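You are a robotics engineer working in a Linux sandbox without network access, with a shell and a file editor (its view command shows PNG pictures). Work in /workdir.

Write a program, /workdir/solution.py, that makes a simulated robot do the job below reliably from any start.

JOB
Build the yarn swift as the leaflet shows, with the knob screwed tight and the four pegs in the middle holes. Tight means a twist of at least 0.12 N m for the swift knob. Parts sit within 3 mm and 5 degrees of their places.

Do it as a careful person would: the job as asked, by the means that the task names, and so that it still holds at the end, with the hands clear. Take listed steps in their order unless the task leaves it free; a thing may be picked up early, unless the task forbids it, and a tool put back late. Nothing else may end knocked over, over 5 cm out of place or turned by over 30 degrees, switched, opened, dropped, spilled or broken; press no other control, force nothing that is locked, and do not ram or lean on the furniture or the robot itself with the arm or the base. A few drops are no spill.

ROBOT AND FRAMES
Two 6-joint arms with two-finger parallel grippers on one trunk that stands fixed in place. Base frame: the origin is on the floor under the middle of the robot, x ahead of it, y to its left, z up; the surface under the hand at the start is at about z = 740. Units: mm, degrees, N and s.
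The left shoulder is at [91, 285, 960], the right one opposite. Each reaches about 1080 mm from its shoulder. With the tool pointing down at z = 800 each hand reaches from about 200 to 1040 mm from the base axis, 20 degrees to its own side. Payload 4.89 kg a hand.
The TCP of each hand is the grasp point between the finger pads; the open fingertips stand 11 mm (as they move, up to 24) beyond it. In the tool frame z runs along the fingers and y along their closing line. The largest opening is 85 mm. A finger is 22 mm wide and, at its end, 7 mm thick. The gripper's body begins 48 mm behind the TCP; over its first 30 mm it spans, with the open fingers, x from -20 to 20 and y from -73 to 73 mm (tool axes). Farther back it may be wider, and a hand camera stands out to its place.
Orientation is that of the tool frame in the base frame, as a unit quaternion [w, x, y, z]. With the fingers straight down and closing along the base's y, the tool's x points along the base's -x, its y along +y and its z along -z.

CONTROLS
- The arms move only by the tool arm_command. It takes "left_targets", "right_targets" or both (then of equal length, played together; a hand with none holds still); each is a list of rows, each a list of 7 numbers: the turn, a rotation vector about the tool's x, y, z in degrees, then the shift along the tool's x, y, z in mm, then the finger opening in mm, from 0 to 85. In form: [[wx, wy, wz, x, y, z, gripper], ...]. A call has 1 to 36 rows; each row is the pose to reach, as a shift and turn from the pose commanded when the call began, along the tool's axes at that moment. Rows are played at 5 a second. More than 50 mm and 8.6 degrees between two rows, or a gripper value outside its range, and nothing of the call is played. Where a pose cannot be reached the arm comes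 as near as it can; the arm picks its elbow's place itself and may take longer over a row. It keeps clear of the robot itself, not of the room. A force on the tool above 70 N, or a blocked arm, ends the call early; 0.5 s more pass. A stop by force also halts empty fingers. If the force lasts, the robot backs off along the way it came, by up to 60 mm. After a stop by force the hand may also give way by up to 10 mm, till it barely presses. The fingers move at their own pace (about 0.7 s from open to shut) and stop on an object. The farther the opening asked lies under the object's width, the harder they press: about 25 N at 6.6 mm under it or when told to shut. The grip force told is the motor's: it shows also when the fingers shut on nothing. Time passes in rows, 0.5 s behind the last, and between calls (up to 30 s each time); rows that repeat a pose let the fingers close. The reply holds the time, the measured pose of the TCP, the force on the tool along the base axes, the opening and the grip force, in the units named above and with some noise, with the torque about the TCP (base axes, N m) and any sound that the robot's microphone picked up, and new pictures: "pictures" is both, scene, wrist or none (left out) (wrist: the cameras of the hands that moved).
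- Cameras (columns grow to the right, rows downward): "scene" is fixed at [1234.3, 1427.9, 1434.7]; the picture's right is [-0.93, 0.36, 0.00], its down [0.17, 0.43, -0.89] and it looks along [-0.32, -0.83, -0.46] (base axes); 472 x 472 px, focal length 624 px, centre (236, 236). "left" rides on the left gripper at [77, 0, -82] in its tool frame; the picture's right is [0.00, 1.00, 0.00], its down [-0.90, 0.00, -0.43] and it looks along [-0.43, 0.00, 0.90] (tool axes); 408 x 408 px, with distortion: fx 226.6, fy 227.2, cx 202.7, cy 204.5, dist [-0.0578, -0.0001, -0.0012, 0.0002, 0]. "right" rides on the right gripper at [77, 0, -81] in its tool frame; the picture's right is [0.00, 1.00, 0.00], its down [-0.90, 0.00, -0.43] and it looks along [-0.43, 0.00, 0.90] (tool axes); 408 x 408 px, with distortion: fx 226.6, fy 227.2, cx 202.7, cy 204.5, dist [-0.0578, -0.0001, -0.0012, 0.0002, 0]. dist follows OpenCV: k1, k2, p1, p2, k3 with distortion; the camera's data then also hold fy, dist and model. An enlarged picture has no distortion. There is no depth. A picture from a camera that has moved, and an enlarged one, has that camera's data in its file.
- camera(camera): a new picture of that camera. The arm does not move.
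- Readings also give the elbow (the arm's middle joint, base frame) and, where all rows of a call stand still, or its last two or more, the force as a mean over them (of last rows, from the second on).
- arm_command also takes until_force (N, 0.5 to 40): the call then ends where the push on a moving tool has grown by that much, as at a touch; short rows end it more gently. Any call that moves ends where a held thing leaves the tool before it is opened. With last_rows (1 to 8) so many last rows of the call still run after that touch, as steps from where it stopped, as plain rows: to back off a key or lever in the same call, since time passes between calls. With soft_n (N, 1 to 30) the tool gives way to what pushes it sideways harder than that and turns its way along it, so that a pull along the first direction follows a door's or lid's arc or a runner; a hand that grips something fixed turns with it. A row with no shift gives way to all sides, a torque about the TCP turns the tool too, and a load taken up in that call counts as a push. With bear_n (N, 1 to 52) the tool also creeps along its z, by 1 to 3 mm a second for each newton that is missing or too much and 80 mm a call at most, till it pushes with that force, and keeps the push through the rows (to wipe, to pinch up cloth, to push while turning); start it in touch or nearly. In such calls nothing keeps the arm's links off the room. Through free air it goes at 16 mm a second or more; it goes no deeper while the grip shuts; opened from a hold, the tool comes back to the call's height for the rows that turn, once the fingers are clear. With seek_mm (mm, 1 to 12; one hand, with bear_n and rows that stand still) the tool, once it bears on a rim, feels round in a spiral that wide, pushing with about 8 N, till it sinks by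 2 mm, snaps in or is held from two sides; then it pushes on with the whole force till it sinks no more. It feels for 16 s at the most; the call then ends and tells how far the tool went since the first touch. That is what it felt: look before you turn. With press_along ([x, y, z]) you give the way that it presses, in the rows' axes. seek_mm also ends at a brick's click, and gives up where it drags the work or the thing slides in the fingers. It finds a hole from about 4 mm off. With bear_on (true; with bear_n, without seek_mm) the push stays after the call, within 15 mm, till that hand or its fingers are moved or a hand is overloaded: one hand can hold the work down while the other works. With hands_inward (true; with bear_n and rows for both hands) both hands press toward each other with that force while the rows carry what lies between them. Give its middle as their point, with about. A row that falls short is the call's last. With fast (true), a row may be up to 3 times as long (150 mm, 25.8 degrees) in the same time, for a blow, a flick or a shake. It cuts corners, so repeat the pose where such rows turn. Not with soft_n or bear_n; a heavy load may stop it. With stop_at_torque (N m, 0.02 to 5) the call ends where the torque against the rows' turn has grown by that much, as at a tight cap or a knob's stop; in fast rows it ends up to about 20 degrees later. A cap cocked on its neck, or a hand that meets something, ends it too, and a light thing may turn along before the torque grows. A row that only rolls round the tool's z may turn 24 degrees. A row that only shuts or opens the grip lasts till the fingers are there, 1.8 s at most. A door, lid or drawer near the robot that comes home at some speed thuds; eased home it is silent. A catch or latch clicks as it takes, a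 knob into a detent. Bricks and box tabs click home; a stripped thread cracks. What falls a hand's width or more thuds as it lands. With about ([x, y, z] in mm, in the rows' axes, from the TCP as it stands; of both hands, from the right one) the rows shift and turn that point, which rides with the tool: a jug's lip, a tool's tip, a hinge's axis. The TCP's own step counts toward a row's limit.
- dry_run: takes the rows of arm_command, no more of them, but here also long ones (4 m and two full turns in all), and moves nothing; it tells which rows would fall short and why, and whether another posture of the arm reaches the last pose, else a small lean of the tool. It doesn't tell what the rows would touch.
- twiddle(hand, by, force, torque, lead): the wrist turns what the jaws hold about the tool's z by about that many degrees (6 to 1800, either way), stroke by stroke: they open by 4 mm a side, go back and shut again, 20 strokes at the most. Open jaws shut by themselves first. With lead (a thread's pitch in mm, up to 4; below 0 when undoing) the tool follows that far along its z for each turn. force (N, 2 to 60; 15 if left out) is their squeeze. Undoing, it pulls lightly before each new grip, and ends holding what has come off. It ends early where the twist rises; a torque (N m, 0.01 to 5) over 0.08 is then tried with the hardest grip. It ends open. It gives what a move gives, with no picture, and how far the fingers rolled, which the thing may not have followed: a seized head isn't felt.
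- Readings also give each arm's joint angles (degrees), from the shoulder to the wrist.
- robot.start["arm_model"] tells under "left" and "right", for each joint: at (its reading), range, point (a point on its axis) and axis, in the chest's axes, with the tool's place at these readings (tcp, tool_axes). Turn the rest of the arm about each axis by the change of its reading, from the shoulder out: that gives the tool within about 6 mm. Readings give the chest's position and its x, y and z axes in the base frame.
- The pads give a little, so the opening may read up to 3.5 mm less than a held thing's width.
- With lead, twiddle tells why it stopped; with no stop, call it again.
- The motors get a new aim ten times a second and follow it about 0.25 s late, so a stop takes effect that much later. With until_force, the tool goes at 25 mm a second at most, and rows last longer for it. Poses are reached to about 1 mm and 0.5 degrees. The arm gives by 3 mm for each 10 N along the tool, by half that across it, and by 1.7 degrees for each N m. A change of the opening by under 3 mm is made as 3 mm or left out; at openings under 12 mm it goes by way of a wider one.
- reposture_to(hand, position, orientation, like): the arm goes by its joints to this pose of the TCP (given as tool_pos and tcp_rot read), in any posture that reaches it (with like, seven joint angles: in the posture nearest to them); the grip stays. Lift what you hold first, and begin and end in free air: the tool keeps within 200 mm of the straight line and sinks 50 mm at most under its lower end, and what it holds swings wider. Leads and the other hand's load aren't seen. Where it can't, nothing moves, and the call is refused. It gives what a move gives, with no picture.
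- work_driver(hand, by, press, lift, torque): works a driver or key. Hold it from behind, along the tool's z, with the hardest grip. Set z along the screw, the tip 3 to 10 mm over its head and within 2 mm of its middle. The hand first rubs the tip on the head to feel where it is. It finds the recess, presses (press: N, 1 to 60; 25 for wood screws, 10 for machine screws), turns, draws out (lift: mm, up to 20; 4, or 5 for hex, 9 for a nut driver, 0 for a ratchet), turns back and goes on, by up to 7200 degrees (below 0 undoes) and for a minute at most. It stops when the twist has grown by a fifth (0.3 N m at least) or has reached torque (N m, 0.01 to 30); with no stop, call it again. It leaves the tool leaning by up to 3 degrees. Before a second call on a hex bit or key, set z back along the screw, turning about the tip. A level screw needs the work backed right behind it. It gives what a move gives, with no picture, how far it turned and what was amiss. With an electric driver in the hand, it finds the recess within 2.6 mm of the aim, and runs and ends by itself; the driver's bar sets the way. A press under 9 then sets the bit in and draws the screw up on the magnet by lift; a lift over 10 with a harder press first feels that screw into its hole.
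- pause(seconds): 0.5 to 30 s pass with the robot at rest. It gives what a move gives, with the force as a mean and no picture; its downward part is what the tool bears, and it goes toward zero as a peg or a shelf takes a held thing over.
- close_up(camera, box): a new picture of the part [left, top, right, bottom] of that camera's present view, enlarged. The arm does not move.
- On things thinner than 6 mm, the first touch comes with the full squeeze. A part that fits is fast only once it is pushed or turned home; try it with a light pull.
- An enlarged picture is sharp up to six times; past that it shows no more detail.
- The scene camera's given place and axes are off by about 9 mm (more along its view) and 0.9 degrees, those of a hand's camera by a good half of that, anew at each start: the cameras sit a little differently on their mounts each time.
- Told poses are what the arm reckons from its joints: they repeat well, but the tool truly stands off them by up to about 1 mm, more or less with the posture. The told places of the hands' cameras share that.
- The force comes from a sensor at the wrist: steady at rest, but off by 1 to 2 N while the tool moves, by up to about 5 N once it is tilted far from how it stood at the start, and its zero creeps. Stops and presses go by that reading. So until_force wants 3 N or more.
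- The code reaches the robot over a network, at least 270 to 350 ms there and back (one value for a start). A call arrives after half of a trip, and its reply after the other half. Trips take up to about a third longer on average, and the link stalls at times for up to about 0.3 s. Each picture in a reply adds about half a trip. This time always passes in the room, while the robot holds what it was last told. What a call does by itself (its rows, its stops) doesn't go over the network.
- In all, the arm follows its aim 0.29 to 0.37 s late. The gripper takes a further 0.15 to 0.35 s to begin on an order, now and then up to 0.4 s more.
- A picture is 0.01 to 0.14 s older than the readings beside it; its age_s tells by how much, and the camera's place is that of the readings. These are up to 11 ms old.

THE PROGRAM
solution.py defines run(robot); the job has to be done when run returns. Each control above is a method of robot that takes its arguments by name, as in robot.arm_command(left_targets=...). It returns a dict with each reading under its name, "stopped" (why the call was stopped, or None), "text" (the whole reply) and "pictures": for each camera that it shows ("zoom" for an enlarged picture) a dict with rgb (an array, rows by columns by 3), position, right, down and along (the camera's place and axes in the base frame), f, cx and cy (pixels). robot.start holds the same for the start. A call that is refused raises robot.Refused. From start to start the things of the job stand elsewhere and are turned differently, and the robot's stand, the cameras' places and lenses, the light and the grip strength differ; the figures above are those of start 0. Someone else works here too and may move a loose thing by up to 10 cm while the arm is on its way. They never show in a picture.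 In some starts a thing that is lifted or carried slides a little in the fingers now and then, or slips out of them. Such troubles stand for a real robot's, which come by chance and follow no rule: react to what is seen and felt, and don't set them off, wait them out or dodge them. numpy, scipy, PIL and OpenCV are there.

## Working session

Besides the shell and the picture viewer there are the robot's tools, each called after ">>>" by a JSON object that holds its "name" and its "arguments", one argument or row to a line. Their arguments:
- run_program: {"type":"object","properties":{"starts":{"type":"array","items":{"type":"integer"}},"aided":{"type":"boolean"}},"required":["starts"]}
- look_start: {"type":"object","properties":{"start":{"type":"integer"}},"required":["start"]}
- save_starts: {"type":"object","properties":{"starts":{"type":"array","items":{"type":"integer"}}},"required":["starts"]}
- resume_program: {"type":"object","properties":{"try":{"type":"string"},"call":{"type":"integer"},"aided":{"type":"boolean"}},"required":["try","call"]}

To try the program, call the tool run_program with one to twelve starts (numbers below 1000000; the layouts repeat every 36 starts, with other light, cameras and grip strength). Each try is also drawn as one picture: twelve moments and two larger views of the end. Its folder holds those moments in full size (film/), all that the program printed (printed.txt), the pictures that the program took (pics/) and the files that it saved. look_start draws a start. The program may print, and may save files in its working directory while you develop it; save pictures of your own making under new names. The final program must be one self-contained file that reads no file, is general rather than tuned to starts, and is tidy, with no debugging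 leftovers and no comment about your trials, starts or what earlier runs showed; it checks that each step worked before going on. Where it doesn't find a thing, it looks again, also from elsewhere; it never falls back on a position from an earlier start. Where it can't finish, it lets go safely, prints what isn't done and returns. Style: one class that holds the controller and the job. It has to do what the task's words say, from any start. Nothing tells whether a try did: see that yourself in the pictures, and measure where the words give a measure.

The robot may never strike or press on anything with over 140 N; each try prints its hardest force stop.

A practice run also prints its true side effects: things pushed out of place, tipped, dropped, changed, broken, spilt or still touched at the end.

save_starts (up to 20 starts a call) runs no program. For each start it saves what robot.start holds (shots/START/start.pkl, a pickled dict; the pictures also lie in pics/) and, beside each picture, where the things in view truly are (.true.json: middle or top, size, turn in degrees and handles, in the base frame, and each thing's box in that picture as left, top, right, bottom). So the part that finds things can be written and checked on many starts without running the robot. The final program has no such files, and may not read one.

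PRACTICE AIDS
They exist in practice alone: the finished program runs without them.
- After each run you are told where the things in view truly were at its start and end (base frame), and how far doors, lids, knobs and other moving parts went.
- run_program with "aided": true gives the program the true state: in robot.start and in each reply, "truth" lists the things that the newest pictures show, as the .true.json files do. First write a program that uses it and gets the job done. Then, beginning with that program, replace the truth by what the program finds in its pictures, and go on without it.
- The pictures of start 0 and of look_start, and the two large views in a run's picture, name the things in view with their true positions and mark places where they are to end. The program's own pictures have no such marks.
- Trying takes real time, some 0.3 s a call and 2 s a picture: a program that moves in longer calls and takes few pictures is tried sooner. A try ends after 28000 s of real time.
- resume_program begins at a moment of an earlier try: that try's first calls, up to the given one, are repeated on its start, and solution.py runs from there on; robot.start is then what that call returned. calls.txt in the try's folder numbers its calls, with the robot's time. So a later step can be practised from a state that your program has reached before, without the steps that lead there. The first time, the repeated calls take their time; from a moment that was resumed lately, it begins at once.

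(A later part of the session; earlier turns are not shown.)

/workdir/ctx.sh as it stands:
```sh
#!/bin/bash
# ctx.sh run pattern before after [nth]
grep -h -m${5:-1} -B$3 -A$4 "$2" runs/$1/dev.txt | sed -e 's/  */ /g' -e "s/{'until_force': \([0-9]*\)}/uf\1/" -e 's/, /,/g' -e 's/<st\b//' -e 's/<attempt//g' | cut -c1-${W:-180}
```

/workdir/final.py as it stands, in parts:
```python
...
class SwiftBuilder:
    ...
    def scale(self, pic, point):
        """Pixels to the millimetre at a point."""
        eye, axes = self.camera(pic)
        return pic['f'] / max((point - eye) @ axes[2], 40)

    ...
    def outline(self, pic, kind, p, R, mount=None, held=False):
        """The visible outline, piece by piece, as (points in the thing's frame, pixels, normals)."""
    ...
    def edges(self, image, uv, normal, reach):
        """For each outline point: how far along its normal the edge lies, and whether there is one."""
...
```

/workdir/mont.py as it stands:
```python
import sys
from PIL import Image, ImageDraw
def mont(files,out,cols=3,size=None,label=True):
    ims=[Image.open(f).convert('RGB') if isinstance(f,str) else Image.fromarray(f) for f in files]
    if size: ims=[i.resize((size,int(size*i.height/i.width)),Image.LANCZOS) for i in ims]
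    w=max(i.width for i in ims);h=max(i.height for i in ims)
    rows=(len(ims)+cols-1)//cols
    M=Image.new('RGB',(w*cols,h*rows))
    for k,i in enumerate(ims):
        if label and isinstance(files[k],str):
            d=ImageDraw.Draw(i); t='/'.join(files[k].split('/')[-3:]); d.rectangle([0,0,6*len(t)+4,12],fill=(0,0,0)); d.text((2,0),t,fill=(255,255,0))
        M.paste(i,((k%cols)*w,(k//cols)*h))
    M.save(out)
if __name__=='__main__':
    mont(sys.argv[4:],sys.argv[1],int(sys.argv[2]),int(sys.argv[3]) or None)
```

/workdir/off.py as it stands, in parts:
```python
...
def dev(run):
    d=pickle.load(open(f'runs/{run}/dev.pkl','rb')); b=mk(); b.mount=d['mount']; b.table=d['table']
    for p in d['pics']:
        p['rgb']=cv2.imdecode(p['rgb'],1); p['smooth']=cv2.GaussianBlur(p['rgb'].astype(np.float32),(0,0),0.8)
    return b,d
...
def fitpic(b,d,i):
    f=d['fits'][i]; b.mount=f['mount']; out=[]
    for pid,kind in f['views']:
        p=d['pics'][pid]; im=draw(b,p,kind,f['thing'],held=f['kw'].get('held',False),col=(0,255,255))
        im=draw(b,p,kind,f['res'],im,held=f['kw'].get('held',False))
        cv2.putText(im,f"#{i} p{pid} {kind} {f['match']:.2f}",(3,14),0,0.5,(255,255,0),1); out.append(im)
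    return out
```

```bash
cd /workdir && ./ctx.sh 022_start10 'no longer where' 12 16; echo ----; ./ctx.sh 022_start8 'missed the collar' 14 12
```

```text
 114.1 cmd travel<look_down<overviews [735.2,379.3,963.4] [137. 0. 25.] g 54.2 F [1.8,0.0,-1.1] 
 116.3 cmd set_fingers<look_down<overviews [735.2,379.3,963.3] [137. 0. 25.] g 85.0 F [1.7,0.2,-1.3] 
 119.2 cmd travel<go_over_spindle<fit_disc [809.0,308.1,879.5] [135. -0. -0.] g 85.0 F [0.5,0.0,-0.6] 
 119.2 fit#154 check_spindle [(24,'base')] m1.00 n1 [808.4 308.7 739.9] d [-0.2 0.4 0. ] [0. 0. 0.]
 119.2 fit#155 check_spindle [(25,'spindle')] m0.81 n1 [808.5 308.6 739.9] d [ 0.1 -0.1 0. ] [0. 0. 0.]
 119.2 fit#156 height_on_spindle [(27,'bush')] m0.72 n1 [808.6 308.4 770.8] d [ 0.1 -0.2 -1.1] [0. 0. 0.]
 119.2 ===== lower arm on the spindle
 124.3 cmd travel<look_down<overviews [905.3,573.9,1012.1] [149. -0. 25.] g 85.0 F [2.0,-0.2,-1.3] 
 128.5 cmd travel<look_down<free_place [809.1,483.1,1054.5] [143. 0. 25.] g 85.0 F [2.0,0.1,-1.2] 
 132.1 cmd set_fingers<take_arm<shift_arm [809.2,483.3,1054.4] [143. 0. 25.] g 46.5 F [1.9,0.3,-1.1] 
 135.1 cmd travel<take_arm<shift_arm [981.5,555.9,819.7] [116. 0. 30.] g 46.5 F [1.3,-0.5,-1.9] 
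 135.1 fit#159 take_arm [(32,'upper arm')] m0.55 n2 [1000.9 516.4 748.6] d [-0. -0.1 -0.3] [ 0. 0. -0.]
 135.1 !!!!! RuntimeError('the upper arm is no longer where it was')
 139.9 cmd draw_back [981.5,555.9,869.9] [116. 0. 30.] g 46.5 F [1.6,0.0,-2.1] uf10 
 143.1 cmd travel<look_down<overviews [734.3,378.0,963.1] [137. -0. 25.] g 46.5 F [1.7,0.3,-1.5] 
 145.3 cmd set_fingers<look_down<overviews [734.4,378.1,963.1] [137. -0. 25.] g 85.0 F [1.6,0.4,-1.7] 
 147.4 cmd travel<look_down<arm_is_on [741.0,371.8,923.1] [137. 0. 25.] g 85.0 F [0.9,0.1,-1.6] 
 151.2 cmd travel<look_down<overviews [964.7,603.8,1013.5] [150. 0. 25.] g 85.0 F [1.6,0.2,-1.0] 
 155.5 cmd travel<look_down<free_place [809.8,482.1,1052.1] [144. -0. 25.] g 85.0 F [1.6,0.5,-1.6] 
 158.9 cmd set_fingers<take_arm<shift_arm [809.9,482.3,1052.0] [144. -0. 25.] g 46.5 F [2.0,0.4,-1.3] 
 161.9 cmd travel<take_arm<shift_arm [982.1,555.5,820.8] [116. -0. 30.] g 46.5 F [1.4,-0.4,-2.0] 
 161.9 fit#163 take_arm [(39,'upper arm')] m0.59 n2 [1000.9 516.1 748.6] d [ 0.4 -0.6 -0.3] [0. 0. 0.]
 161.9 !!!!! RuntimeError('the upper arm is no longer where it was')
 166.6 cmd draw_back [982.3,555.3,870.4] [116. -0. 30.] g 46.5 F [1.5,-0.3,-1.6] uf10 
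 169.8 cmd travel<look_down<overviews [734.8,378.0,963.2] [137. 0. 25.] g 46.5 F [1.9,0.5,-1.5] 
 172.0 cmd set_fingers<look_down<overviews [734.9,378.1,963.1] [137. 0. 25.] g 85.0 F [1.9,0.4,-1.5] 
 174.1 cmd travel<look_down<arm_is_on [741.4,371.6,923.4] [137. 0. 25.] g 85.0 F [1.6,-0.2,-0.9] 
 177.9 cmd travel<look_down<overviews [966.5,601.6,1013.6] [149. -0. 25.] g 85.0 F [1.7,0.0,-1.6] 
 182.4 cmd travel<look_down<free_place [809.3,482.8,1053.3] [144. 0. 25.] g 85.0 F [2.0,0.2,-1.7] 
----
 382.1 cmd set_fingers<look_down<arm_is_on [750.8,399.3,922.7] [139. 0. 25.] g 85.1 F [0.1,0.1,-0.6] 
 382.1 ===== collar on the spindle
 385.9 cmd travel<look_down<overviews [420.2,319.9,963.5] [130. 0. 25.] g 85.1 F [0.7,-0.4,-1.6] 
 385.9 fit#264 find_disc [(68,'collar')] m1.00 n1 [484. 242.8 757.7] d [ 0.1 -0. -0.6] [0. 0. 0.]
 390.7 cmd set_fingers<fetch_disc<fit_disc [420.4,319.9,963.5] [130. 0. 25.] g 42.2 F [0.7,-0.5,-1.6] 
 394.4 cmd travel<fetch_disc<fit_disc [483.7,244.0,830.9] [70. -0. -0.] g 42.2 F [-0.1,0.3,0.0] 
 394.4 fit#281 fetch_disc [(70,'collar')] m0.88 n1 [483.8 242.5 760. ] d [ 0.1 -0.7 -0.1] [0. 0. 0.]
 394.4 fit#282 fetch_disc [(68,'collar'),(70,'collar')] m0.92 n2 [483.9 243. 759. ] d [ 0.1 0.5 -1. ] [0. 0. 0.]
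 394.4 fit#283 fetch_disc [(70,'collar')] m0.88 n1 [483.8 242.4 760.1] d [ 0.1 -0. 0. ] [0. 0. 0.]
 397.1 cmd settle<take<fetch_disc [484.8,242.7,830.8] [70. 0. -0.] g 42.2 F [-0.2,0.0,-0.5] 
 398.6 cmd settle<take<fetch_disc [483.4,242.2,831.0] [70. -0. 0.] g 42.2 F [0.0,0.0,-0.2] 
 402.2 cmd take<fetch_disc<fit_disc [483.7,243.1,785.7] [70. 0. 0.] g 42.2 F [0.3,0.6,-0.7] uf5 
 404.1 cmd set_fingers<take<fetch_disc [483.6,242.0,785.6] [70. 0. -0.] g 0.0 F [0.1,0.5,-0.3] 
 406.4 cmd set_fingers<take<fetch_disc [483.7,242.0,785.6] [70. 0. -0.] g 41.6 F [0.4,0.4,-0.3] 
 406.4 !!!!! RuntimeError('the fingers missed the collar')
 411.5 cmd draw_back [483.4,242.8,864.1] [70. 0. -0.] g 41.6 F [-0.1,-0.5,-0.7] uf10 
 413.3 cmd draw_back [483.4,242.9,869.1] [70. 0. -0.] g 41.6 F [0.4,-0.5,-0.2] uf10 
 417.2 cmd travel<look_down<overviews [750.6,400.0,923.7] [139. 0. 25.] g 41.6 F [0.2,0.4,-1.0] 
 419.5 cmd set_fingers<look_down<overviews [750.5,400.0,923.7] [139. 0. 25.] g 85.1 F [0.2,0.3,-1.1] 
 423.2 cmd travel<go_over_spindle<fit_disc [821.8,339.0,880.2] [114. 0. -0.] g 85.1 F [0.0,-0.3,-0.3] 
 423.2 fit#286 check_spindle [(72,'arm')] m1.00 n4 [821.4 338.4 785.7] d [ 0.4 -0. -0.4] [0. 0. 0.]
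 423.2 fit#287 check_spindle [(72,'arm')] m1.00 n4 [821.3 338.3 785.6] d [-0. -0.3 -0.5] [ 0. 0. -0.]
 423.2 fit#288 check_spindle [(73,'spindle')] m1.00 n1 [821. 338.4 740.1] d [-0.4 -0. 0. ] [0. 0. 0.]
 423.2 fit#289 height_on_spindle [(75,'collar')] m0.15 n0 [821. 338.4 800.9] d [ 0. 0. -3.2] [0. 0. 0.]
 428.9 cmd travel<look_down<overviews [419.3,320.2,962.1] [130. -0. 24.] g 85.1 F [0.4,0.5,-1.3] 
 428.9 fit#294 find_disc [(77,'collar')] m0.92 n1 [476.7 162.1 758. ] d [-0.1 0.7 1.3] [0. 0. 0.]
 433.5 cmd set_fingers<fetch_disc<fit_disc [419.5,320.4,962.2] [130. -0. 24.] g 41.9 F [0.6,0.6,-1.2] 
```

```bash
cd /workdir && ./ctx.sh 022_start17 'upper arm crosswise' 0 70 | cut -c1-170
```

```text
 175.0 ===== upper arm crosswise
 178.5 cmd travel<look_down<overviews [853.1,658.0,1012.2] [156. 0. 25.] g 85.3 F [0.2,0.6,-0.2] 
 182.2 cmd set_fingers<take_arm<fetch_arm [853.1,657.9,1012.3] [156. 0. 25.] g 46.3 F [0.5,0.7,-0.7] 
 184.8 cmd travel<take_arm<fetch_arm [926.3,646.5,820.0] [131. -0. 30.] g 46.3 F [0.4,-0.1,0.8] 
 184.8 fit#174 take_arm [(32,'upper arm')] m0.81 n3 [955.5 612.1 748.2] d [ 0.7 0.7 -0.3] [0. 0. 0.1]
 187.1 cmd settle<take<take_arm [926.3,646.6,820.2] [131. -0. 30.] g 46.3 F [0.5,0.0,0.6] 
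 188.8 cmd settle<take<take_arm [927.2,645.7,819.7] [130. 0. 30.] g 46.3 F [0.1,0.0,-0.1] 
 192.3 cmd take<take_arm<fetch_arm [926.7,645.8,775.5] [131. 0. 30.] g 46.3 F [0.3,-0.1,0.3] uf5 
 194.6 cmd set_fingers<take<take_arm [926.7,645.8,775.2] [131. 0. 30.] g 32.1 F [1.1,0.1,0.4] 
 196.6 cmd fetch_arm<fit_arm [926.9,645.0,815.3] [131. -0. 30.] g 32.1 F [0.7,0.1,-1.2] load [955.8 611.4 788.2] 
 197.9 cmd travel<line_up<fit_arm [927.0,645.2,845.9] [131. 0. 30.] g 24.4 F [0.6,0.2,0.0] 
 197.9 !!!!! RuntimeError('the upper arm has left the fingers')
 198.7 cmd draw_back [926.9,645.1,845.7] [131. 0. 30.] g 0.0 F [0.6,-0.2,-0.2] uf10 TOUCH ['stopped in row 1 (left hand): the held thing left the tool; the commanded pose
 200.9 cmd set_fingers<draw_back [926.9,645.0,845.7] [131. 0. 30.] g 30.0 F [0.2,-0.2,0.2] 
 203.7 cmd draw_back [926.8,645.1,869.4] [131. 0. 30.] g 30.0 F [1.1,0.2,0.0] uf10 
 205.2 cmd travel<look_down<overviews [926.5,644.9,899.1] [131. 0. 30.] g 30.0 F [0.5,0.2,0.0] 
 208.1 cmd travel<look_down<overviews [755.5,465.2,922.8] [144. 0. 25.] g 30.0 F [0.5,0.1,0.6] 
 210.3 cmd set_fingers<look_down<overviews [755.6,465.3,922.8] [144. 0. 25.] g 85.3 F [0.6,0.2,0.4] 
 214.6 cmd travel<look_down<overviews [854.3,657.8,1012.3] [155. -0. 25.] g 85.3 F [0.2,0.0,0.2] 
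 218.4 cmd set_fingers<take_arm<fetch_arm [854.4,657.7,1012.4] [155. -0. 25.] g 46.3 F [0.1,-0.2,0.6] 
 221.1 cmd travel<take_arm<fetch_arm [928.5,646.7,820.8] [131. 0. 30.] g 46.3 F [0.3,0.1,0.3] 
 221.1 fit#179 take_arm [(37,'upper arm')] m0.92 n4 [957.8 613.6 748.2] d [ 0.8 0.5 -0.3] [0. 0. 0.1]
 223.4 cmd settle<take<take_arm [929.6,646.6,821.2] [131. -0. 30.] g 46.3 F [0.2,-0.1,0.5] 
 225.1 cmd settle<take<take_arm [927.7,647.5,820.2] [131. -0. 30.] g 46.3 F [0.5,0.5,0.3] 
 228.7 cmd take<take_arm<fetch_arm [928.9,647.0,775.0] [131. -0. 30.] g 46.3 F [0.4,0.1,0.5] uf5 
 230.8 cmd set_fingers<take<take_arm [929.0,647.0,775.2] [131. -0. 30.] g 32.1 F [0.6,0.4,0.8] 
 232.9 cmd fetch_arm<fit_arm [928.9,646.8,815.5] [131. 0. 30.] g 32.1 F [0.6,0.4,-1.4] load [958. 613.7 788.5] 
 234.1 cmd travel<line_up<fit_arm [928.4,647.4,844.8] [131. 0. 30.] g 32.1 F [0.5,-0.4,-1.1] load [957.3 614. 818. ] 
 238.8 pause {'seconds': 1.5} [852.5,519.2,877.6] 0.0 None []
 238.8 cmd travel<line_up<fit_arm [852.5,519.2,877.6] [89. -0. 30.] g 0.0 F [0.4,-0.9,0.7] 
 238.8 !!!!! RuntimeError('the upper arm has left the fingers')
 241.1 cmd set_fingers<draw_back [852.5,519.2,877.6] [89. -0. 30.] g 30.0 F [0.2,-1.0,1.0] 
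 242.6 cmd travel<look_down<overviews [852.6,519.3,937.3] [89. -0. 30.] g 30.0 F [0.0,-0.8,0.9] 
 245.8 cmd travel<look_down<overviews [755.2,465.8,923.1] [144. -0. 25.] g 30.0 F [0.1,0.4,0.3] 
 248.5 cmd set_fingers<look_down<overviews [755.2,465.9,923.0] [144. 0. 25.] g 84.8 F [0.4,0.7,0.6] 
 254.3 cmd travel<look_down<overviews [763.1,379.8,964.7] [-19. 0. 25.] g 84.8 F [-2.4,-2.0,0.3] 
 258.6 cmd travel<look_down<overviews [768.3,323.8,991.9] [-126. -0. 25.] g 84.8 F [-1.3,-0.1,-0.3] 
 264.7 cmd travel<look_down<overviews [774.1,482.2,1015.5] [37. 0. 25.] g 84.8 F [-1.1,-1.9,0.6] 
 269.1 cmd travel<look_down<overviews [778.0,594.5,1032.6] [153. 0. 25.] g 84.8 F [0.2,0.2,0.6] 
 272.8 cmd travel<look_down<overviews [599.0,455.9,1032.0] [144. -0. 25.] g 84.8 F [0.0,-0.1,-0.1] 
 276.4 cmd travel<look_down<arm_is_on [760.0,460.6,922.7] [144. -0. 25.] g 84.8 F [-0.4,0.3,0.1] 
 279.2 cmd travel<look_down<overviews [757.0,533.0,1012.7] [149. 0. 25.] g 84.8 F [-0.2,0.5,-0.5] 
 283.0 cmd set_fingers<take_arm<fetch_arm [757.0,533.0,1012.7] [149. 0. 25.] g 46.1 F [-0.4,0.2,-0.4] 
 285.9 cmd travel<take_arm<fetch_arm [896.7,573.2,810.2] [117. 0. 30.] g 46.1 F [0.0,-0.2,0.9] 
 285.9 fit#187 take_arm [(45,'upper arm')] m0.76 n3 [919. 530.9 739.5] d [ 2.5 -0.4 0. ] [0. 0. 0.4]
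 288.2 cmd settle<take<take_arm [898.6,570.1,810.2] [118. 0. 30.] g 46.1 F [-0.2,-0.1,0.3] 
 291.7 cmd take<take_arm<fetch_arm [898.7,570.2,767.1] [118. 0. 30.] g 46.1 F [-0.2,-0.1,1.3] uf5 
 293.9 cmd set_fingers<take<take_arm [898.8,570.3,767.4] [118. 0. 30.] g 32.1 F [-0.3,-0.1,1.4] 
 296.0 cmd fetch_arm<fit_arm [898.8,570.3,806.7] [118. 0. 30.] g 32.1 F [0.6,-0.2,-0.7] load [919.2 531. 778.7] 
 297.6 cmd travel<line_up<fit_arm [898.4,569.7,866.7] [118. -0. 30.] g 32.1 F [0.3,0.1,-0.6] load [919. 530.6 838.6] 
 300.8 cmd travel<line_up<fit_arm [829.5,460.1,892.3] [62. -0. 30.] g 32.1 F [-0.9,-1.3,-0.8] load [808.9 421. 864.3] 
 300.8 fit#188 check_load [(46,'upper arm')] m1.00 n2 [809. 420.8 865.9] d [0.1 0.2 1.7] [-0. 0.5 0.1]
 300.8 fit#189 check_spindle [(46,'arm')] m1.00 n5 [831.7 410.9 785.2] d [-4.7 2.4 -0.4] [0. 0. 2.2]
 300.8 fit#190 check_spindle [(47,'spindle')] m0.87 n1 [831.2 410.6 739.5] d [-0.5 -0.3 0. ] [0. 0. 0.]
 303.5 cmd line_up<fit_arm [850.7,450.0,860.5] [63. -0. 31.] g 32.1 F [-0.5,-1.9,0.0] load [830.9 410. 834.7] 
 305.2 cmd settle<line_up<fit_arm [851.0,451.3,848.3] [64. 0. 31.] g 32.1 F [-0.2,-2.1,-0.5] load [831.5 411.1 822.7] 
 306.8 cmd settle<line_up<fit_arm [850.0,450.3,847.7] [64. -0. 30.] g 32.1 F [-0.6,-1.6,-0.1] load [830.3 410.2 821.9] 
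 311.7 cmd slide_on<fit_arm [851.0,450.2,808.8] [64. -0. 30.] g 32.1 F [-0.5,-2.0,-0.5] uf4 load [831.3 410.1 783. ] 
 313.8 cmd set_fingers<release<slide_on [850.1,450.2,809.0] [64. -0. 30.] g 46.3 F [-1.0,-1.3,1.2] 
 316.1 cmd release<slide_on<fit_arm [850.3,450.4,854.1] [64. -0. 30.] g 46.3 F [-0.7,-1.4,0.9] 
 320.0 cmd travel<look_down<arm_is_on [755.5,464.5,922.4] [144. -0. 25.] g 46.3 F [0.4,0.1,-0.1] 
 322.2 cmd set_fingers<look_down<arm_is_on [755.5,464.6,922.4] [144. -0. 25.] g 85.3 F [-0.1,0.5,-0.2] 
 322.2 ===== collar on the spindle
 326.4 cmd travel<look_down<overviews [380.9,333.9,961.3] [131. -0. 25.] g 85.3 F [0.3,0.3,1.0] 
 326.4 fit#197 find_disc [(50,'collar')] m1.00 n1 [447.2 260.8 756.7] d [-0.3 0.6 2.7] [0. 0. 0.]
 331.6 cmd set_fingers<fetch_disc<fit_disc [380.9,333.9,961.2] [131. -0. 25.] g 42.4 F [0.4,0.3,0.7] 
 335.0 cmd travel<fetch_disc<fit_disc [445.9,260.8,830.7] [90. 0. -0.] g 42.4 F [-1.6,0.1,0.3] 
 335.0 fit#214 fetch_disc [(52,'collar')] m0.88 n1 [447.7 260. 760.5] d [ 0.9 -1.2 1. ] [0. 0. 0.]
 335.0 fit#215 fetch_disc [(50,'collar'),(52,'collar')] m0.47 n1 [447.5 261. 758.6] d [-0.2 1. -1.9] [0. 0. 0.]
 335.0 fit#216 fetch_disc [(52,'collar')] m0.91 n1 [447.7 260.5 759.5] d [-0. -0. 0.] [0. 0. 0.]
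 338.0 cmd settle<take<fetch_disc [448.3,260.6,830.8] [90. 0. 0.] g 42.4 F [-1.6,-0.3,0.6] 
```

```bash
cd /workdir && for s in 8 9 13 16; do echo "== $s"; ./ctx.sh 022_start$s 'does not go down' 5 0; done; grep -h "slide_on" runs/02[12]*/dev.txt | grep -v release | grep -c TOUCH; grep -n "until_force" runs/022_start8/calls.txt | sed -n 1,6p | cut -c1-200; head -3 runs/022_start8/calls.txt | cut -c1-200
```

```text
== 8
 134.1 cmd line_up<fit_disc [820.5,339.2,859.8] [-15. 0. 0.] g 39.0 F [-0.1,-1.0,-0.3] load [820.9 339. 835.7] 
 135.6 cmd settle<line_up<fit_disc [820.3,338.1,846.9] [-15. -0. 0.] g 39.0 F [-0.7,-0.6,-0.6] load [820.7 337.7 822.8] 
 137.1 cmd settle<line_up<fit_disc [820.6,339.0,846.7] [-15. -0. 0.] g 39.0 F [-0.3,-0.9,-0.5] load [821. 338.6 822.6] 
 139.5 cmd slide_on<fit_disc [820.2,339.0,835.4] [-15. -0. 0.] g 39.0 F [-0.6,-0.6,0.3] uf4 TOUCH load [820.6 338.6 811.3] 
 141.1 cmd slide_on<fit_disc [820.2,339.0,835.5] [-15. -0. 0.] g 39.0 F [-0.1,0.0,-0.2] uf7 TOUCH load [820.6 338.6 811.4] 
 141.1 !!!!! RuntimeError('the bush does not go down the spindle')
== 9
 92.4 cmd line_up<fit_disc [813.9,443.6,859.6] [-15. 0. -0.] g 39.2 F [0.1,-0.1,-0.2] load [814.2 442.8 835. ] 
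 94.0 cmd settle<line_up<fit_disc [813.5,444.0,846.4] [-15. 0. -0.] g 39.2 F [0.3,-0.1,-0.2] load [813.8 443.2 821.8] 
 95.5 cmd settle<line_up<fit_disc [813.5,444.0,846.5] [-15. 0. -0.] g 39.2 F [0.4,-0.2,-0.2] load [813.8 443.2 821.9] 
 98.0 cmd slide_on<fit_disc [813.9,443.8,834.5] [-15. 0. -0.] g 39.2 F [-0.5,-0.2,0.2] uf4 TOUCH load [814.2 443. 809.9] 
 99.6 cmd slide_on<fit_disc [813.9,443.8,834.5] [-15. 0. -0.] g 39.2 F [-0.1,0.3,-0.9] uf7 TOUCH load [814.2 443. 809.9] 
 99.6 !!!!! RuntimeError('the bush does not go down the spindle')
== 13
 225.4 cmd line_up<fit_disc [817.8,294.8,860.5] [39. 0. 0.] g 25.2 F [-1.0,0.3,-0.3] load [817.2 294.6 835.5] 
 226.9 cmd settle<line_up<fit_disc [817.8,294.0,847.7] [40. 0. 0.] g 25.2 F [-0.5,0.4,0.0] load [817.2 293.8 822.7] 
 228.5 cmd settle<line_up<fit_disc [818.1,293.9,848.5] [40. 0. 0.] g 25.2 F [-0.3,0.1,-0.3] load [817.5 293.7 823.5] 
 231.0 cmd slide_on<fit_disc [817.7,293.8,837.1] [40. 0. 0.] g 25.2 F [0.1,0.8,-0.2] uf4 TOUCH load [817.1 293.5 812.1] 
 232.5 cmd slide_on<fit_disc [817.7,293.7,837.0] [40. 0. 0.] g 25.2 F [-0.5,0.2,-0.6] uf7 TOUCH load [817.1 293.4 812. ] 
 232.5 !!!!! RuntimeError('the collar does not go down the spindle')
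== 16
 133.2 cmd line_up<fit_disc [863.6,280.8,860.3] [75. 0. -0.] g 39.5 F [-0.3,0.1,0.1] load [863.5 280.7 834.9] 
 134.7 cmd settle<line_up<fit_disc [864.1,281.9,849.0] [75. 0. -0.] g 39.5 F [-1.1,-0.5,0.7] load [864. 281.8 823.6] 
 136.3 cmd settle<line_up<fit_disc [864.2,280.7,848.0] [75. -0. -1.] g 39.5 F [-1.0,-0.5,0.2] load [864.2 280.8 822.6] 
 138.7 cmd slide_on<fit_disc [864.6,280.4,836.7] [75. -0. -1.] g 39.5 F [-0.7,0.1,1.2] uf4 TOUCH load [864.6 280.5 811.3] 
 140.4 cmd slide_on<fit_disc [864.6,280.3,836.7] [75. -0. -1.] g 39.5 F [-0.3,-0.7,1.1] uf7 TOUCH load [864.6 280.4 811.3] 
 140.4 !!!!! RuntimeError('the bush does not go down the spindle')
76
1 3.0 s arm_command
2 8.4 s arm_command
3 8.8 s camera
```

```bash
cd /workdir && grep -H "cmd slide_on" runs/02[12]*/dev.txt | sed -e 's/runs\///' -e 's/\/dev.txt//' -e 's/  */ /g' -e 's/<st\b//' -e 's/<attempt//' -e "s/{'until_force': \([0-9]*\)}/uf\1/" | awk '{ $4="";print}' | sed -e 's/cmd *\[[^]]*\] \[[^]]*\]//' | grep -v "uf4 *load\|uf4 TOUCH load .* 7[0-9][0-9]\.[0-9 ]*\]\|uf4 TOUCH load .* 80[0-5]\.[0-9 ]*\]" | cut -c1-230
```

```text
021_start0: 203.5  g 32.0 F [-1.5, 1.2, -1.3] uf4 TOUCH load [832.5 268. 818.4]
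021_start0: 224.4  g 32.0 F [5.1, 0.4, -0.6] {'bear_n': 5, 'seek_mm': 3} load [826.5 269.3 786.9] ['the left tool went since the first touch: [-3.9, 2.6, 0.9]']
021_start0: 332.7  g 25.2 F [-0.2, -0.2, -0.4] uf4 TOUCH load [827.5 269.2 818.3]
021_start0: 338.9  g 25.2 F [-0.1, -0.7, 0.6] {'bear_n': 5, 'seek_mm': 3} load [827.2 269.8 803.1]
021_start1: 138.1  g 40.0 F [-0.2, -0.1, -0.5] uf4 TOUCH load [864.8 316.8 811.9]
021_start1: 143.1  g 40.0 F [-0.2, -1.1, 3.7] uf7 load [864.9 316.7 772. ]
021_start1: 288.5  g 31.9 F [-0.3, 1.1, -2.2] uf4 TOUCH load [864.8 316.9 818.2]
021_start1: 309.8  g 31.9 F [-6.7, -1.6, 1.3] {'bear_n': 5, 'seek_mm': 3} load [864. 315.9 785.8] ['the left tool went since the first touch: [-1.6, -1.0, -0.7]']
021_start1: 402.8  g 31.9 F [-0.5, 5.0, 5.2] uf7 load [864. 315.9 785.4]
021_start1: 457.9  g 25.2 F [-0.1, 0.3, -0.6] uf4 TOUCH load [863.4 316.1 818. ]
021_start1: 464.1  g 25.2 F [-0.3, 0.4, 0.5] {'bear_n': 5, 'seek_mm': 3} load [862.6 316.2 802.6]
021_start2: 337.0  g 25.6 F [0.3, -1.3, -0.5] uf4 TOUCH load [869.3 370.7 806.7]
021_start2: 339.3  g 25.6 F [1.6, -1.5, 4.5] uf7 load [869.3 370.9 804.9]
021_start3: 186.6  g 38.9 F [0.2, -0.1, -0.6] uf4 TOUCH load [840.5 234.3 818.3]
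021_start3: 197.2  g 38.9 F [0.1, 0.0, -0.7] {'bear_n': 5, 'seek_mm': 3} load [840.5 234. 771.6]
021_start3: 303.6  g 31.9 F [0.9, -0.4, -3.6] uf4 TOUCH load [841. 233.2 809.8]
021_start3: 307.3  g 31.9 F [0.7, -0.7, 0.6] uf7 load [840.9 233.2 785. ]
021_start3: 364.8  g 31.9 F [-1.1, 0.7, 2.7] uf7 load [841.6 233.4 785.3]
021_start3: 445.2  g 25.6 F [0.9, -0.5, -2.6] uf4 TOUCH load [840.8 233.7 810.7]
021_start3: 447.6  g 25.6 F [0.2, -0.5, 3.1] uf7 load [840.8 234.1 802.6]
021_start4: 213.4  g 31.9 F [-0.4, -1.9, -3.0] uf4 TOUCH load [834.1 256.3 817. ]
021_start4: 234.4  g 31.9 F [-7.1, -5.0, 3.8] {'bear_n': 5, 'seek_mm': 3} load [832.3 256.3 785.2] ['the left tool went since the first touch: [-1.9, 0.0, -0.5]']
021_start4: 284.1  g 31.9 F [-3.0, -1.2, 3.7] uf7 load [832.2 256. 785.1]
021_start5: 243.8  g 32.0 F [1.2, 0.0, -0.2] uf4 TOUCH load [890.8 289.8 811. ]
021_start5: 247.7  g 32.0 F [0.7, 0.0, 5.7] uf7 load [891. 289.9 786.7]
022_start10: 92.2  g 39.5 F [0.0, 0.1, -0.5] uf4 TOUCH load [808.3 308.6 817. ]
022_start10: 101.6  g 39.5 F [0.6, 0.1, 0.2] {'bear_n': 5, 'seek_mm': 3} load [808.6 309.3 770. ]
022_start10: 387.6  g 25.2 F [0.0, -0.3, -1.3] uf4 TOUCH load [809. 307.6 818.7]
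022_start10: 397.2  g 25.2 F [0.8, -0.4, -0.3] {'bear_n': 5, 'seek_mm': 3} load [807.9 307.5 803.7]
022_start11: 94.5  g 7.9 F [-0.5, -0.1, 0.6] uf4
022_start11: 351.1  g 25.3 F [-0.7, 0.2, 0.5] uf4 TOUCH load [866.9 249.8 820.7]
022_start11: 358.2  g 25.3 F [-0.1, 0.3, 0.4] {'bear_n': 5, 'seek_mm': 3} load [866. 249.7 805.2]
022_start12: 90.2  g 39.6 F [-0.3, -0.2, -0.2] uf4 TOUCH load [821.2 423.3 811.1]
022_start12: 95.1  g 39.6 F [-1.2, -0.5, 5.1] uf7 load [820.7 423.1 771.7]
022_start13: 136.2  g 32.0 F [-1.4, 0.4, -0.7] uf4 TOUCH load [818. 293.9 810.1]
022_start13: 139.9  g 32.0 F [-0.6, 0.2, 3.5] uf7 load [817.9 293.6 785.8]
022_start13: 231.0  g 25.2 F [0.1, 0.8, -0.2] uf4 TOUCH load [817.1 293.5 812.1]
022_start13: 232.5  g 25.2 F [-0.5, 0.2, -0.6] uf7 TOUCH load [817.1 293.4 812. ]
022_start13: 245.9  g 25.2 F [-0.1, -0.9, 0.2] uf4 TOUCH load [817.3 293.3 811.7]
022_start13: 248.5  g 25.2 F [-0.9, -0.5, 1.3] uf7 TOUCH load [817.2 293. 804.4]
022_start14: 96.2  g 40.0 F [0.5, -0.2, -0.5] uf4 TOUCH load [823.9 280.7 810.5]
022_start14: 101.2  g 40.0 F [-0.5, -0.5, 4.6] uf7 load [824.3 280.6 770.6]
022_start14: 185.4  g 32.0 F [0.5, -2.6, -0.3] uf4 TOUCH load [824.3 282.4 809. ]
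022_start14: 206.7  g 32.0 F [5.4, -6.4, -1.1] {'bear_n': 5, 'seek_mm': 3} load [822.5 281. 785.1] ['the left tool went since the first touch: [-0.6, -1.5, 0.3]']
022_start15: 102.8  g 39.6 F [-0.4, 0.2, 1.2] uf4 TOUCH load [876.9 302. 811. ]
022_start15: 107.8  g 39.6 F [-2.5, 3.0, 4.5] uf7 load [876.7 301.9 771.3]
022_start16: 138.7  g 39.5 F [-0.7, 0.1, 1.2] uf4 TOUCH load [864.6 280.5 811.3]
022_start16: 140.4  g 39.5 F [-0.3, -0.7, 1.1] uf7 TOUCH load [864.6 280.4 811.3]
022_start16: 265.2  g 31.9 F [0.8, 0.3, -0.5] uf4 TOUCH load [864.5 281.2 810.1]
022_start16: 269.0  g 31.9 F [0.4, 1.1, 4.0] uf7 load [864.3 280.9 785.1]
022_start16: 322.1  g 31.9 F [0.0, -0.4, -0.1] uf4 TOUCH load [863.5 280.7 810.2]
022_start16: 342.2  g 31.9 F [6.7, -2.5, 2.7] {'bear_n': 5, 'seek_mm': 3} load [860.6 283. 787.3] ['the left tool went since the first touch: [-2.7, 1.5, -0.2]']
022_start17: 96.0  g 40.0 F [-0.3, -0.6, 0.4] uf4 TOUCH load [834. 409.9 818. ]
022_start17: 121.0  g 40.0 F [-2.6, -6.5, 4.7] {'bear_n': 5, 'seek_mm': 3} load [832. 410.4 770.2] ['the left tool went since the first touch: [-1.9, 0.3, -0.8]']
022_start5: 88.5  g 40.2 F [-0.6, 0.3, -0.1] uf4 TOUCH load [908.6 346.7 817.3]
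022_start5: 98.4  g 40.2 F [-0.3, 0.1, 0.2] {'bear_n': 5, 'seek_mm': 3} load [908.1 347.2 770.4]
022_start5: 207.8  g 32.0 F [1.1, 0.1, 1.1] uf4 TOUCH load [908.3 345.8 823.5]
022_start5: 217.9  g 32.0 F [0.4, -0.2, 0.6] {'bear_n': 5, 'seek_mm': 3} load [905.4 347.7 788.8]
022_start5: 219.7  g 32.0 F [0.8, 0.3, 1.1] uf7 TOUCH load [905.4 347.5 788.8]
022_start5: 272.6  g 32.0 F [-0.8, 1.3, -0.6] uf7 TOUCH load [908.8 345.8 789.8]
022_start5: 331.5  g 25.4 F [-0.4, -0.4, 0.8] uf4 TOUCH load [908.8 346.7 817.5]
022_start5: 338.4  g 25.4 F [-0.1, 0.0, 1.0] {'bear_n': 5, 'seek_mm': 3} load [908.7 345.3 801.6]
022_start8: 139.5  g 39.0 F [-0.6, -0.6, 0.3] uf4 TOUCH load [820.6 338.6 811.3]
022_start8: 141.1  g 39.0 F [-0.1, 0.0, -0.2] uf7 TOUCH load [820.6 338.6 811.4]
022_start8: 154.4  g 39.0 F [0.0, -0.5, 0.3] uf4 TOUCH load [821.1 338.6 810.9]
022_start8: 159.4  g 39.0 F [-1.7, -0.2, 3.4] uf7 load [820.8 338.8 771.6]
022_start9: 98.0  g 39.2 F [-0.5, -0.2, 0.2] uf4 TOUCH load [814.2 443. 809.9]
022_start9: 99.6  g 39.2 F [-0.1, 0.3, -0.9] uf7 TOUCH load [814.2 443. 809.9]
022_start9: 113.0  g 39.2 F [0.2, -0.3, -0.9] uf4 TOUCH load [814.5 442.8 809.6]
022_start9: 118.0  g 39.2 F [-0.6, -0.1, 3.9] uf7 load [814.2 442.5 770.1]
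```

```bash
cd /workdir && for x in "8 141.1" "9 99.6" "16 140.4" "13 232.5"; do set -- $x; grep " $2 s" runs/022_start$1/calls.txt; done
cat > solution.py <<'E'
import numpy as np
def run(robot):
    def show(n,r): print(n,r['time'],r['left_tool_pos'],r['left_force'],r['left_wrist_torque'],r['stopped'],[l[:200] for l in r['text'].split('\n') if l and not l.startswith(('left','right','time','chest'))])
    show('start',robot.start)
    r=robot.arm_command(left_targets=[[0,0,0,0,0,0,0]]*8,bear_n=6,seek_mm=2); show('seek',r)
E
```

```text
68 141.1 s arm_command
48 99.6 s arm_command
72 140.4 s arm_command
120 232.5 s arm_command
```

>>> {"name": "resume_program", "arguments": {
  "try": "022_start9",
  "call": 48
}}

```text
start 9: the program ran to its end; ended at 106 s after 1 calls; force stops 0; side effects: swift bush is still touched; picture: runs/023_start9/film.png
truly, at the start (base frame, mm): swift base middle [814.0, 444.0, 780.0], turned -143.0 degrees; nylon bush middle [513.0, 290.0, 767.0], turned -139.0 degrees; swift arm middle [1019.0, 611.0, 758.0], turned -59.0 degrees; swift arm middle [961.0, 575.0, 758.0], turned -59.0 degrees; brass collar middle [463.0, 248.0, 764.0], turned -139.0 degrees; swift peg middle [564.0, 242.0, 810.0], turned -139.0 degrees; swift peg middle [558.0, 178.0, 810.0], turned -139.0 degrees; swift peg middle [494.0, 182.0, 810.0], turned -139.0 degrees; swift peg middle [489.0, 118.0, 810.0], turned -139.0 degrees; swift knob middle [418.0, 209.0, 771.0], turned -139.0 degrees; swift peg board middle [502.0, 208.0, 750.0], turned -139.0 degrees
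truly, at the end (base frame, mm): swift base middle [814.0, 444.0, 780.0], turned -143.0 degrees; nylon bush middle [814.0, 443.0, 779.0], turned -145.0 degrees; swift arm middle [1019.0, 611.0, 758.0], turned -59.0 degrees; swift arm middle [961.0, 575.0, 758.0], turned -59.0 degrees; brass collar middle [463.0, 248.0, 764.0], turned -139.0 degrees; swift peg middle [564.0, 242.0, 810.0], turned -139.0 degrees; swift peg middle [558.0, 178.0, 810.0], turned -139.0 degrees; swift peg middle [494.0, 182.0, 810.0], turned -139.0 degrees; swift peg middle [489.0, 118.0, 810.0], turned -139.0 degrees; swift knob middle [418.0, 209.0, 771.0], turned -139.0 degrees; swift arm board middle [990.0, 593.0, 744.0], turned -149.0 degrees; yarn swift leaflet middle [1012.0, 164.0, 873.0], turned -134.0 degrees; swift peg board middle [502.0, 208.0, 750.0], turned -139.0 degrees
start 99.6 [813.8, 443.6, 834.3] [-0.1, 0.3, -0.9] [-0.04, 0.03, 0.01] stopped in row 4 (left hand): the force on the tool changed by as much as was asked; the commanded pose now lies on the row's line, as far along as the tool got ["stopped in row 4 (left hand): the force on the tool changed by as much as was asked; the commanded pose now lies on the row's line, as far along as the tool got"]
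seek 105.5 [813.4, 443.5, 795.0] [-0.3, -0.1, 1.3] [0.04, -0.06, 0.02] stopped in row 8 (left hand): it sank and bears again, or is held from two sides; the commanded pose is now the measured one ['the left tool went since the first touch: [-0.5, -0.1, -39.8]', 'stopped in row 8 (left hand): it sank and bears again, or is held from two sides; the commanded pose is now the measured one']
```

>>> {"name": "resume_program", "arguments": {
  "try": "022_start16",
  "call": 72
}}

```text
start 16: the program ran to its end; ended at 146 s after 1 calls; force stops 0; side effects: swift bush is still touched; picture: runs/024_start16/film.png
truly, at the start (base frame, mm): swift base middle [864.0, 282.0, 780.0], turned -115.0 degrees; nylon bush middle [604.0, 169.0, 767.0], turned -150.0 degrees; swift arm middle [1099.0, 526.0, 758.0], turned -52.0 degrees; swift arm middle [1046.0, 484.0, 758.0], turned -52.0 degrees; brass collar middle [547.0, 136.0, 764.0], turned -150.0 degrees; swift peg middle [646.0, 113.0, 810.0], turned -150.0 degrees; swift peg middle [628.0, 51.0, 810.0], turned -150.0 degrees; swift peg middle [566.0, 66.0, 810.0], turned -150.0 degrees; swift peg middle [549.0, 4.0, 810.0], turned -150.0 degrees; swift knob middle [495.0, 106.0, 771.0], turned -150.0 degrees; swift peg board middle [578.0, 91.0, 750.0], turned -150.0 degrees
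truly, at the end (base frame, mm): swift base middle [864.0, 282.0, 780.0], turned -115.0 degrees; nylon bush middle [864.0, 282.0, 779.0], turned -111.0 degrees; swift arm middle [1099.0, 526.0, 758.0], turned -52.0 degrees; swift arm middle [1046.0, 484.0, 758.0], turned -52.0 degrees; brass collar middle [547.0, 136.0, 764.0], turned -150.0 degrees; swift peg middle [646.0, 112.0, 810.0], turned -150.0 degrees; swift peg middle [628.0, 51.0, 810.0], turned -150.0 degrees; swift peg middle [566.0, 66.0, 810.0], turned -150.0 degrees; swift peg middle [549.0, 4.0, 810.0], turned -150.0 degrees; swift knob middle [495.0, 106.0, 771.0], turned -150.0 degrees; swift arm board middle [1072.0, 505.0, 744.0], turned -142.0 degrees; yarn swift leaflet middle [1140.0, 89.0, 873.0], turned -129.0 degrees; swift peg board middle [578.0, 91.0, 750.0], turned -150.0 degrees
start 140.4 [864.3, 280.4, 836.5] [-0.3, -0.7, 1.1] [0.09, -0.01, -0.01] stopped in row 4 (left hand): the force on the tool changed by as much as was asked; the commanded pose now lies on the row's line, as far along as the tool got ["stopped in row 4 (left hand): the force on the tool changed by as much as was asked; the commanded pose now lies on the row's line, as far along as the tool got"]
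seek 145.8 [864.0, 280.5, 797.0] [-0.3, -1.0, 1.5] [0.09, -0.03, 0.0] stopped in row 8 (left hand): it sank and bears again, or is held from two sides; the commanded pose is now the measured one ['the left tool went since the first touch: [-0.3, 0.1, -39.7]', 'stopped in row 8 (left hand): it sank and bears again, or is held from two sides; the commanded pose is now the measured one']
```

>>> {"name": "resume_program", "arguments": {
  "try": "022_start13",
  "call": 120
}}

```text
start 13: the program ran to its end; ended at 250 s after 1 calls; force stops 0; side effects: swift collar is still touched; picture: runs/025_start13/film.png
truly, at the start (base frame, mm): swift base middle [817.0, 294.0, 780.0], turned -142.0 degrees; nylon bush middle [566.0, 216.0, 767.0], turned -155.0 degrees; swift arm middle [1041.0, 549.0, 758.0], turned -51.0 degrees; swift arm middle [988.0, 506.0, 758.0], turned -51.0 degrees; brass collar middle [506.0, 188.0, 764.0], turned -155.0 degrees; swift peg middle [602.0, 156.0, 810.0], turned -155.0 degrees; swift peg middle [580.0, 96.0, 810.0], turned -155.0 degrees; swift peg middle [519.0, 117.0, 810.0], turned -155.0 degrees; swift peg middle [497.0, 56.0, 810.0], turned -155.0 degrees; swift knob middle [452.0, 162.0, 771.0], turned -155.0 degrees; swift peg board middle [533.0, 140.0, 750.0], turned -155.0 degrees
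truly, at the end (base frame, mm): swift base middle [815.0, 293.0, 780.0], turned -143.0 degrees; nylon bush middle [815.0, 294.0, 779.0], turned -155.0 degrees; swift arm middle [815.0, 293.0, 795.0], turned -50.0 degrees; swift arm middle [815.0, 294.0, 795.0], turned -140.0 degrees; brass collar middle [815.0, 294.0, 809.0], turned 174.0 degrees; swift peg middle [602.0, 156.0, 810.0], turned -155.0 degrees; swift peg middle [580.0, 96.0, 810.0], turned -155.0 degrees; swift peg middle [519.0, 117.0, 810.0], turned -155.0 degrees; swift peg middle [497.0, 56.0, 810.0], turned -155.0 degrees; swift knob middle [452.0, 162.0, 771.0], turned -155.0 degrees; swift arm board middle [1014.0, 527.0, 745.0], turned -141.0 degrees; yarn swift leaflet middle [1123.0, 161.0, 873.0], turned -133.0 degrees; swift peg board middle [533.0, 140.0, 750.0], turned -155.0 degrees; lantern base middle [679.0, 99.0, 545.0], turned -135.0 degrees; wooden beehive middle [794.0, 252.0, 381.0], turned -135.0 degrees
start 232.5 [817.6, 293.6, 837.0] [-0.5, 0.2, -0.6] [-0.03, -0.09, 0.01] stopped in row 3 (left hand): the force on the tool changed by as much as was asked; the commanded pose now lies on the row's line, as far along as the tool got ["stopped in row 3 (left hand): the force on the tool changed by as much as was asked; the commanded pose now lies on the row's line, as far along as the tool got"]
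seek 250.3 [814.2, 293.3, 829.0] [0.8, 0.3, 0.6] [-0.08, 0.05, 0.02] stopped in row 8 (left hand): it sank and bears again, or is held from two sides; the commanded pose is now the measured one ['the left tool went since the first touch: [-3.3, -0.3, 0.0]', 'stopped in row 8 (left hand): it sank and bears again, or is held from two sides; the commanded pose is now the measured one']
```

```bash
cd /workdir && grep -h " twiddle " runs/022_start{5,6,8,9}/dev.txt | cut -c1-520 | sed -e "s/{'hand.*0.2}//"; cat > t16.py <<'E'
from off import *
b,d=dev('022_start10')
ims=fitpic(b,d,159)
b,d=dev('022_start12')
ps=[p for p in d['pics'] if p['who'] in('arm_is_on',)]
ims+=[p['rgb'] for p in ps[:1]]
b,d=dev('022_start13')
i=[i for i,f in enumerate(d['fits']) if f['who']=='aim_peg']
ims+=fitpic(b,d,i[2]); ims+=fitpic(b,d,i[3]); ims+=fitpic(b,d,i[1])
mont(ims,'tmp/a.png',3)
E
python3 t16.py
```

```text
 467.6 twiddle  [908.8, 346.3, 849.0] 47.2 None ['fingers rolled: 900.0', 'strokes: 6']
 551.9 twiddle  [908.6, 346.6, 847.6] 47.2 the twist at the wrist rose to the torque asked for ['fingers rolled: 795.0', 'strokes: 8', 'stopped: the twist at the wrist rose to the torque asked for']
 438.8 twiddle  [900.1, 272.2, 849.8] 45.9 None ['fingers rolled: 920.0', 'strokes: 6']
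 513.9 twiddle  [899.8, 272.4, 848.3] 46.8 the twist at the wrist rose to the torque asked for ['fingers rolled: 791.0', 'strokes: 7', 'stopped: the twist at the wrist rose to the torque asked for']
 593.8 twiddle  [820.9, 338.4, 848.2] 46.7 None ['fingers rolled: 950.0', 'strokes: 6']
 666.6 twiddle  [821.6, 338.6, 845.5] 46.1 the twist at the wrist rose to the torque asked for ['fingers rolled: 744.0', 'strokes: 7', 'stopped: the twist at the wrist rose to the torque asked for']
 481.7 twiddle  [814.7, 443.3, 847.9] 46.8 None ['fingers rolled: 950.0', 'strokes: 6']
 556.1 twiddle  [815.2, 444.0, 846.3] 45.6 the twist at the wrist rose to the torque asked for ['fingers rolled: 748.0', 'strokes: 7', 'stopped: the twist at the wrist rose to the torque asked for']
```

View /workdir/tmp/a.png

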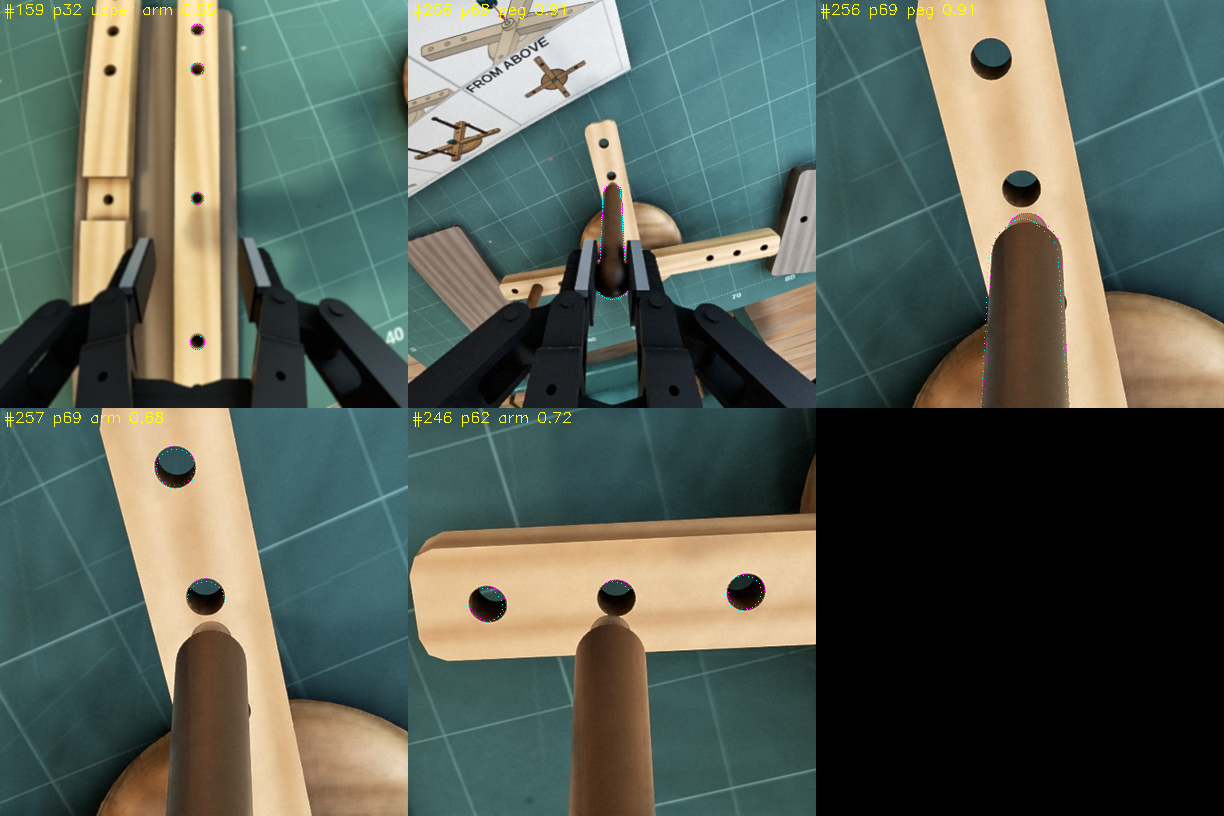

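```bash
cd /workdir && cat > t16.py <<'E'
from off import *
import collections
R=collections.defaultdict(list)
for run in ['022_start13','022_start10','022_start14','022_start6']:
    b,d=dev(run)
    for f in d['fits']:
        pid,kind=f['views'][-1]
        if 'arm' in kind and f['match']>0.4 and f['who'] in('aim_peg','take_arm','check_spindle'):
            b.mount=f['mount']; p=d['pics'][pid]; t=f['res']
            for pts,uv,n in b.outline(p,kind,t.p,t.R):
                sc=b.scale(p,t.p+t.R@pts.mean(0))
                off,found=b.edges(p['smooth'],uv,n,max(2,sc))
                c=uv.mean(0); sg=np.sign(((uv-c)*n).sum(1))
                if len(pts)==24 and found.sum()>18:
                    R[run[-2:],f['who'],abs(pts[:,0].mean())<5].append((np.mean((off*sg)[found])/sc,np.mean((off*sg)[found]),np.std((off*sg)[found])))
for k,v in sorted(R.items()): print(k,len(v),np.median(v,0).round(2))
E
python3 t16.py
```

```text
('10', 'aim_peg', np.False_) 4 [0.16 0.6  0.48]
('10', 'check_spindle', np.False_) 18 [-0.4  -0.49  0.37]
('10', 'take_arm', np.False_) 18 [-0.31 -0.43  0.49]
('10', 'take_arm', np.True_) 6 [-0.63 -0.86  0.12]
('13', 'aim_peg', np.False_) 17 [0.26 1.01 0.69]
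('13', 'check_spindle', np.False_) 25 [-0.05 -0.06  0.21]
('13', 'take_arm', np.False_) 8 [-0.    0.    0.36]
('13', 'take_arm', np.True_) 2 [-0.33 -0.46  0.17]
('14', 'aim_peg', np.False_) 10 [0.23 0.87 0.55]
('14', 'check_spindle', np.False_) 18 [-0.13 -0.15  0.19]
('14', 'take_arm', np.False_) 7 [-0.08 -0.1   0.37]
('14', 'take_arm', np.True_) 2 [-0.43 -0.59  0.09]
('t6', 'aim_peg', np.False_) 10 [0.28 1.03 0.55]
('t6', 'check_spindle', np.False_) 18 [0.06 0.09 0.21]
('t6', 'take_arm', np.False_) 13 [0.11 0.15 0.37]
('t6', 'take_arm', np.True_) 4 [-0.22 -0.3   0.13]
```

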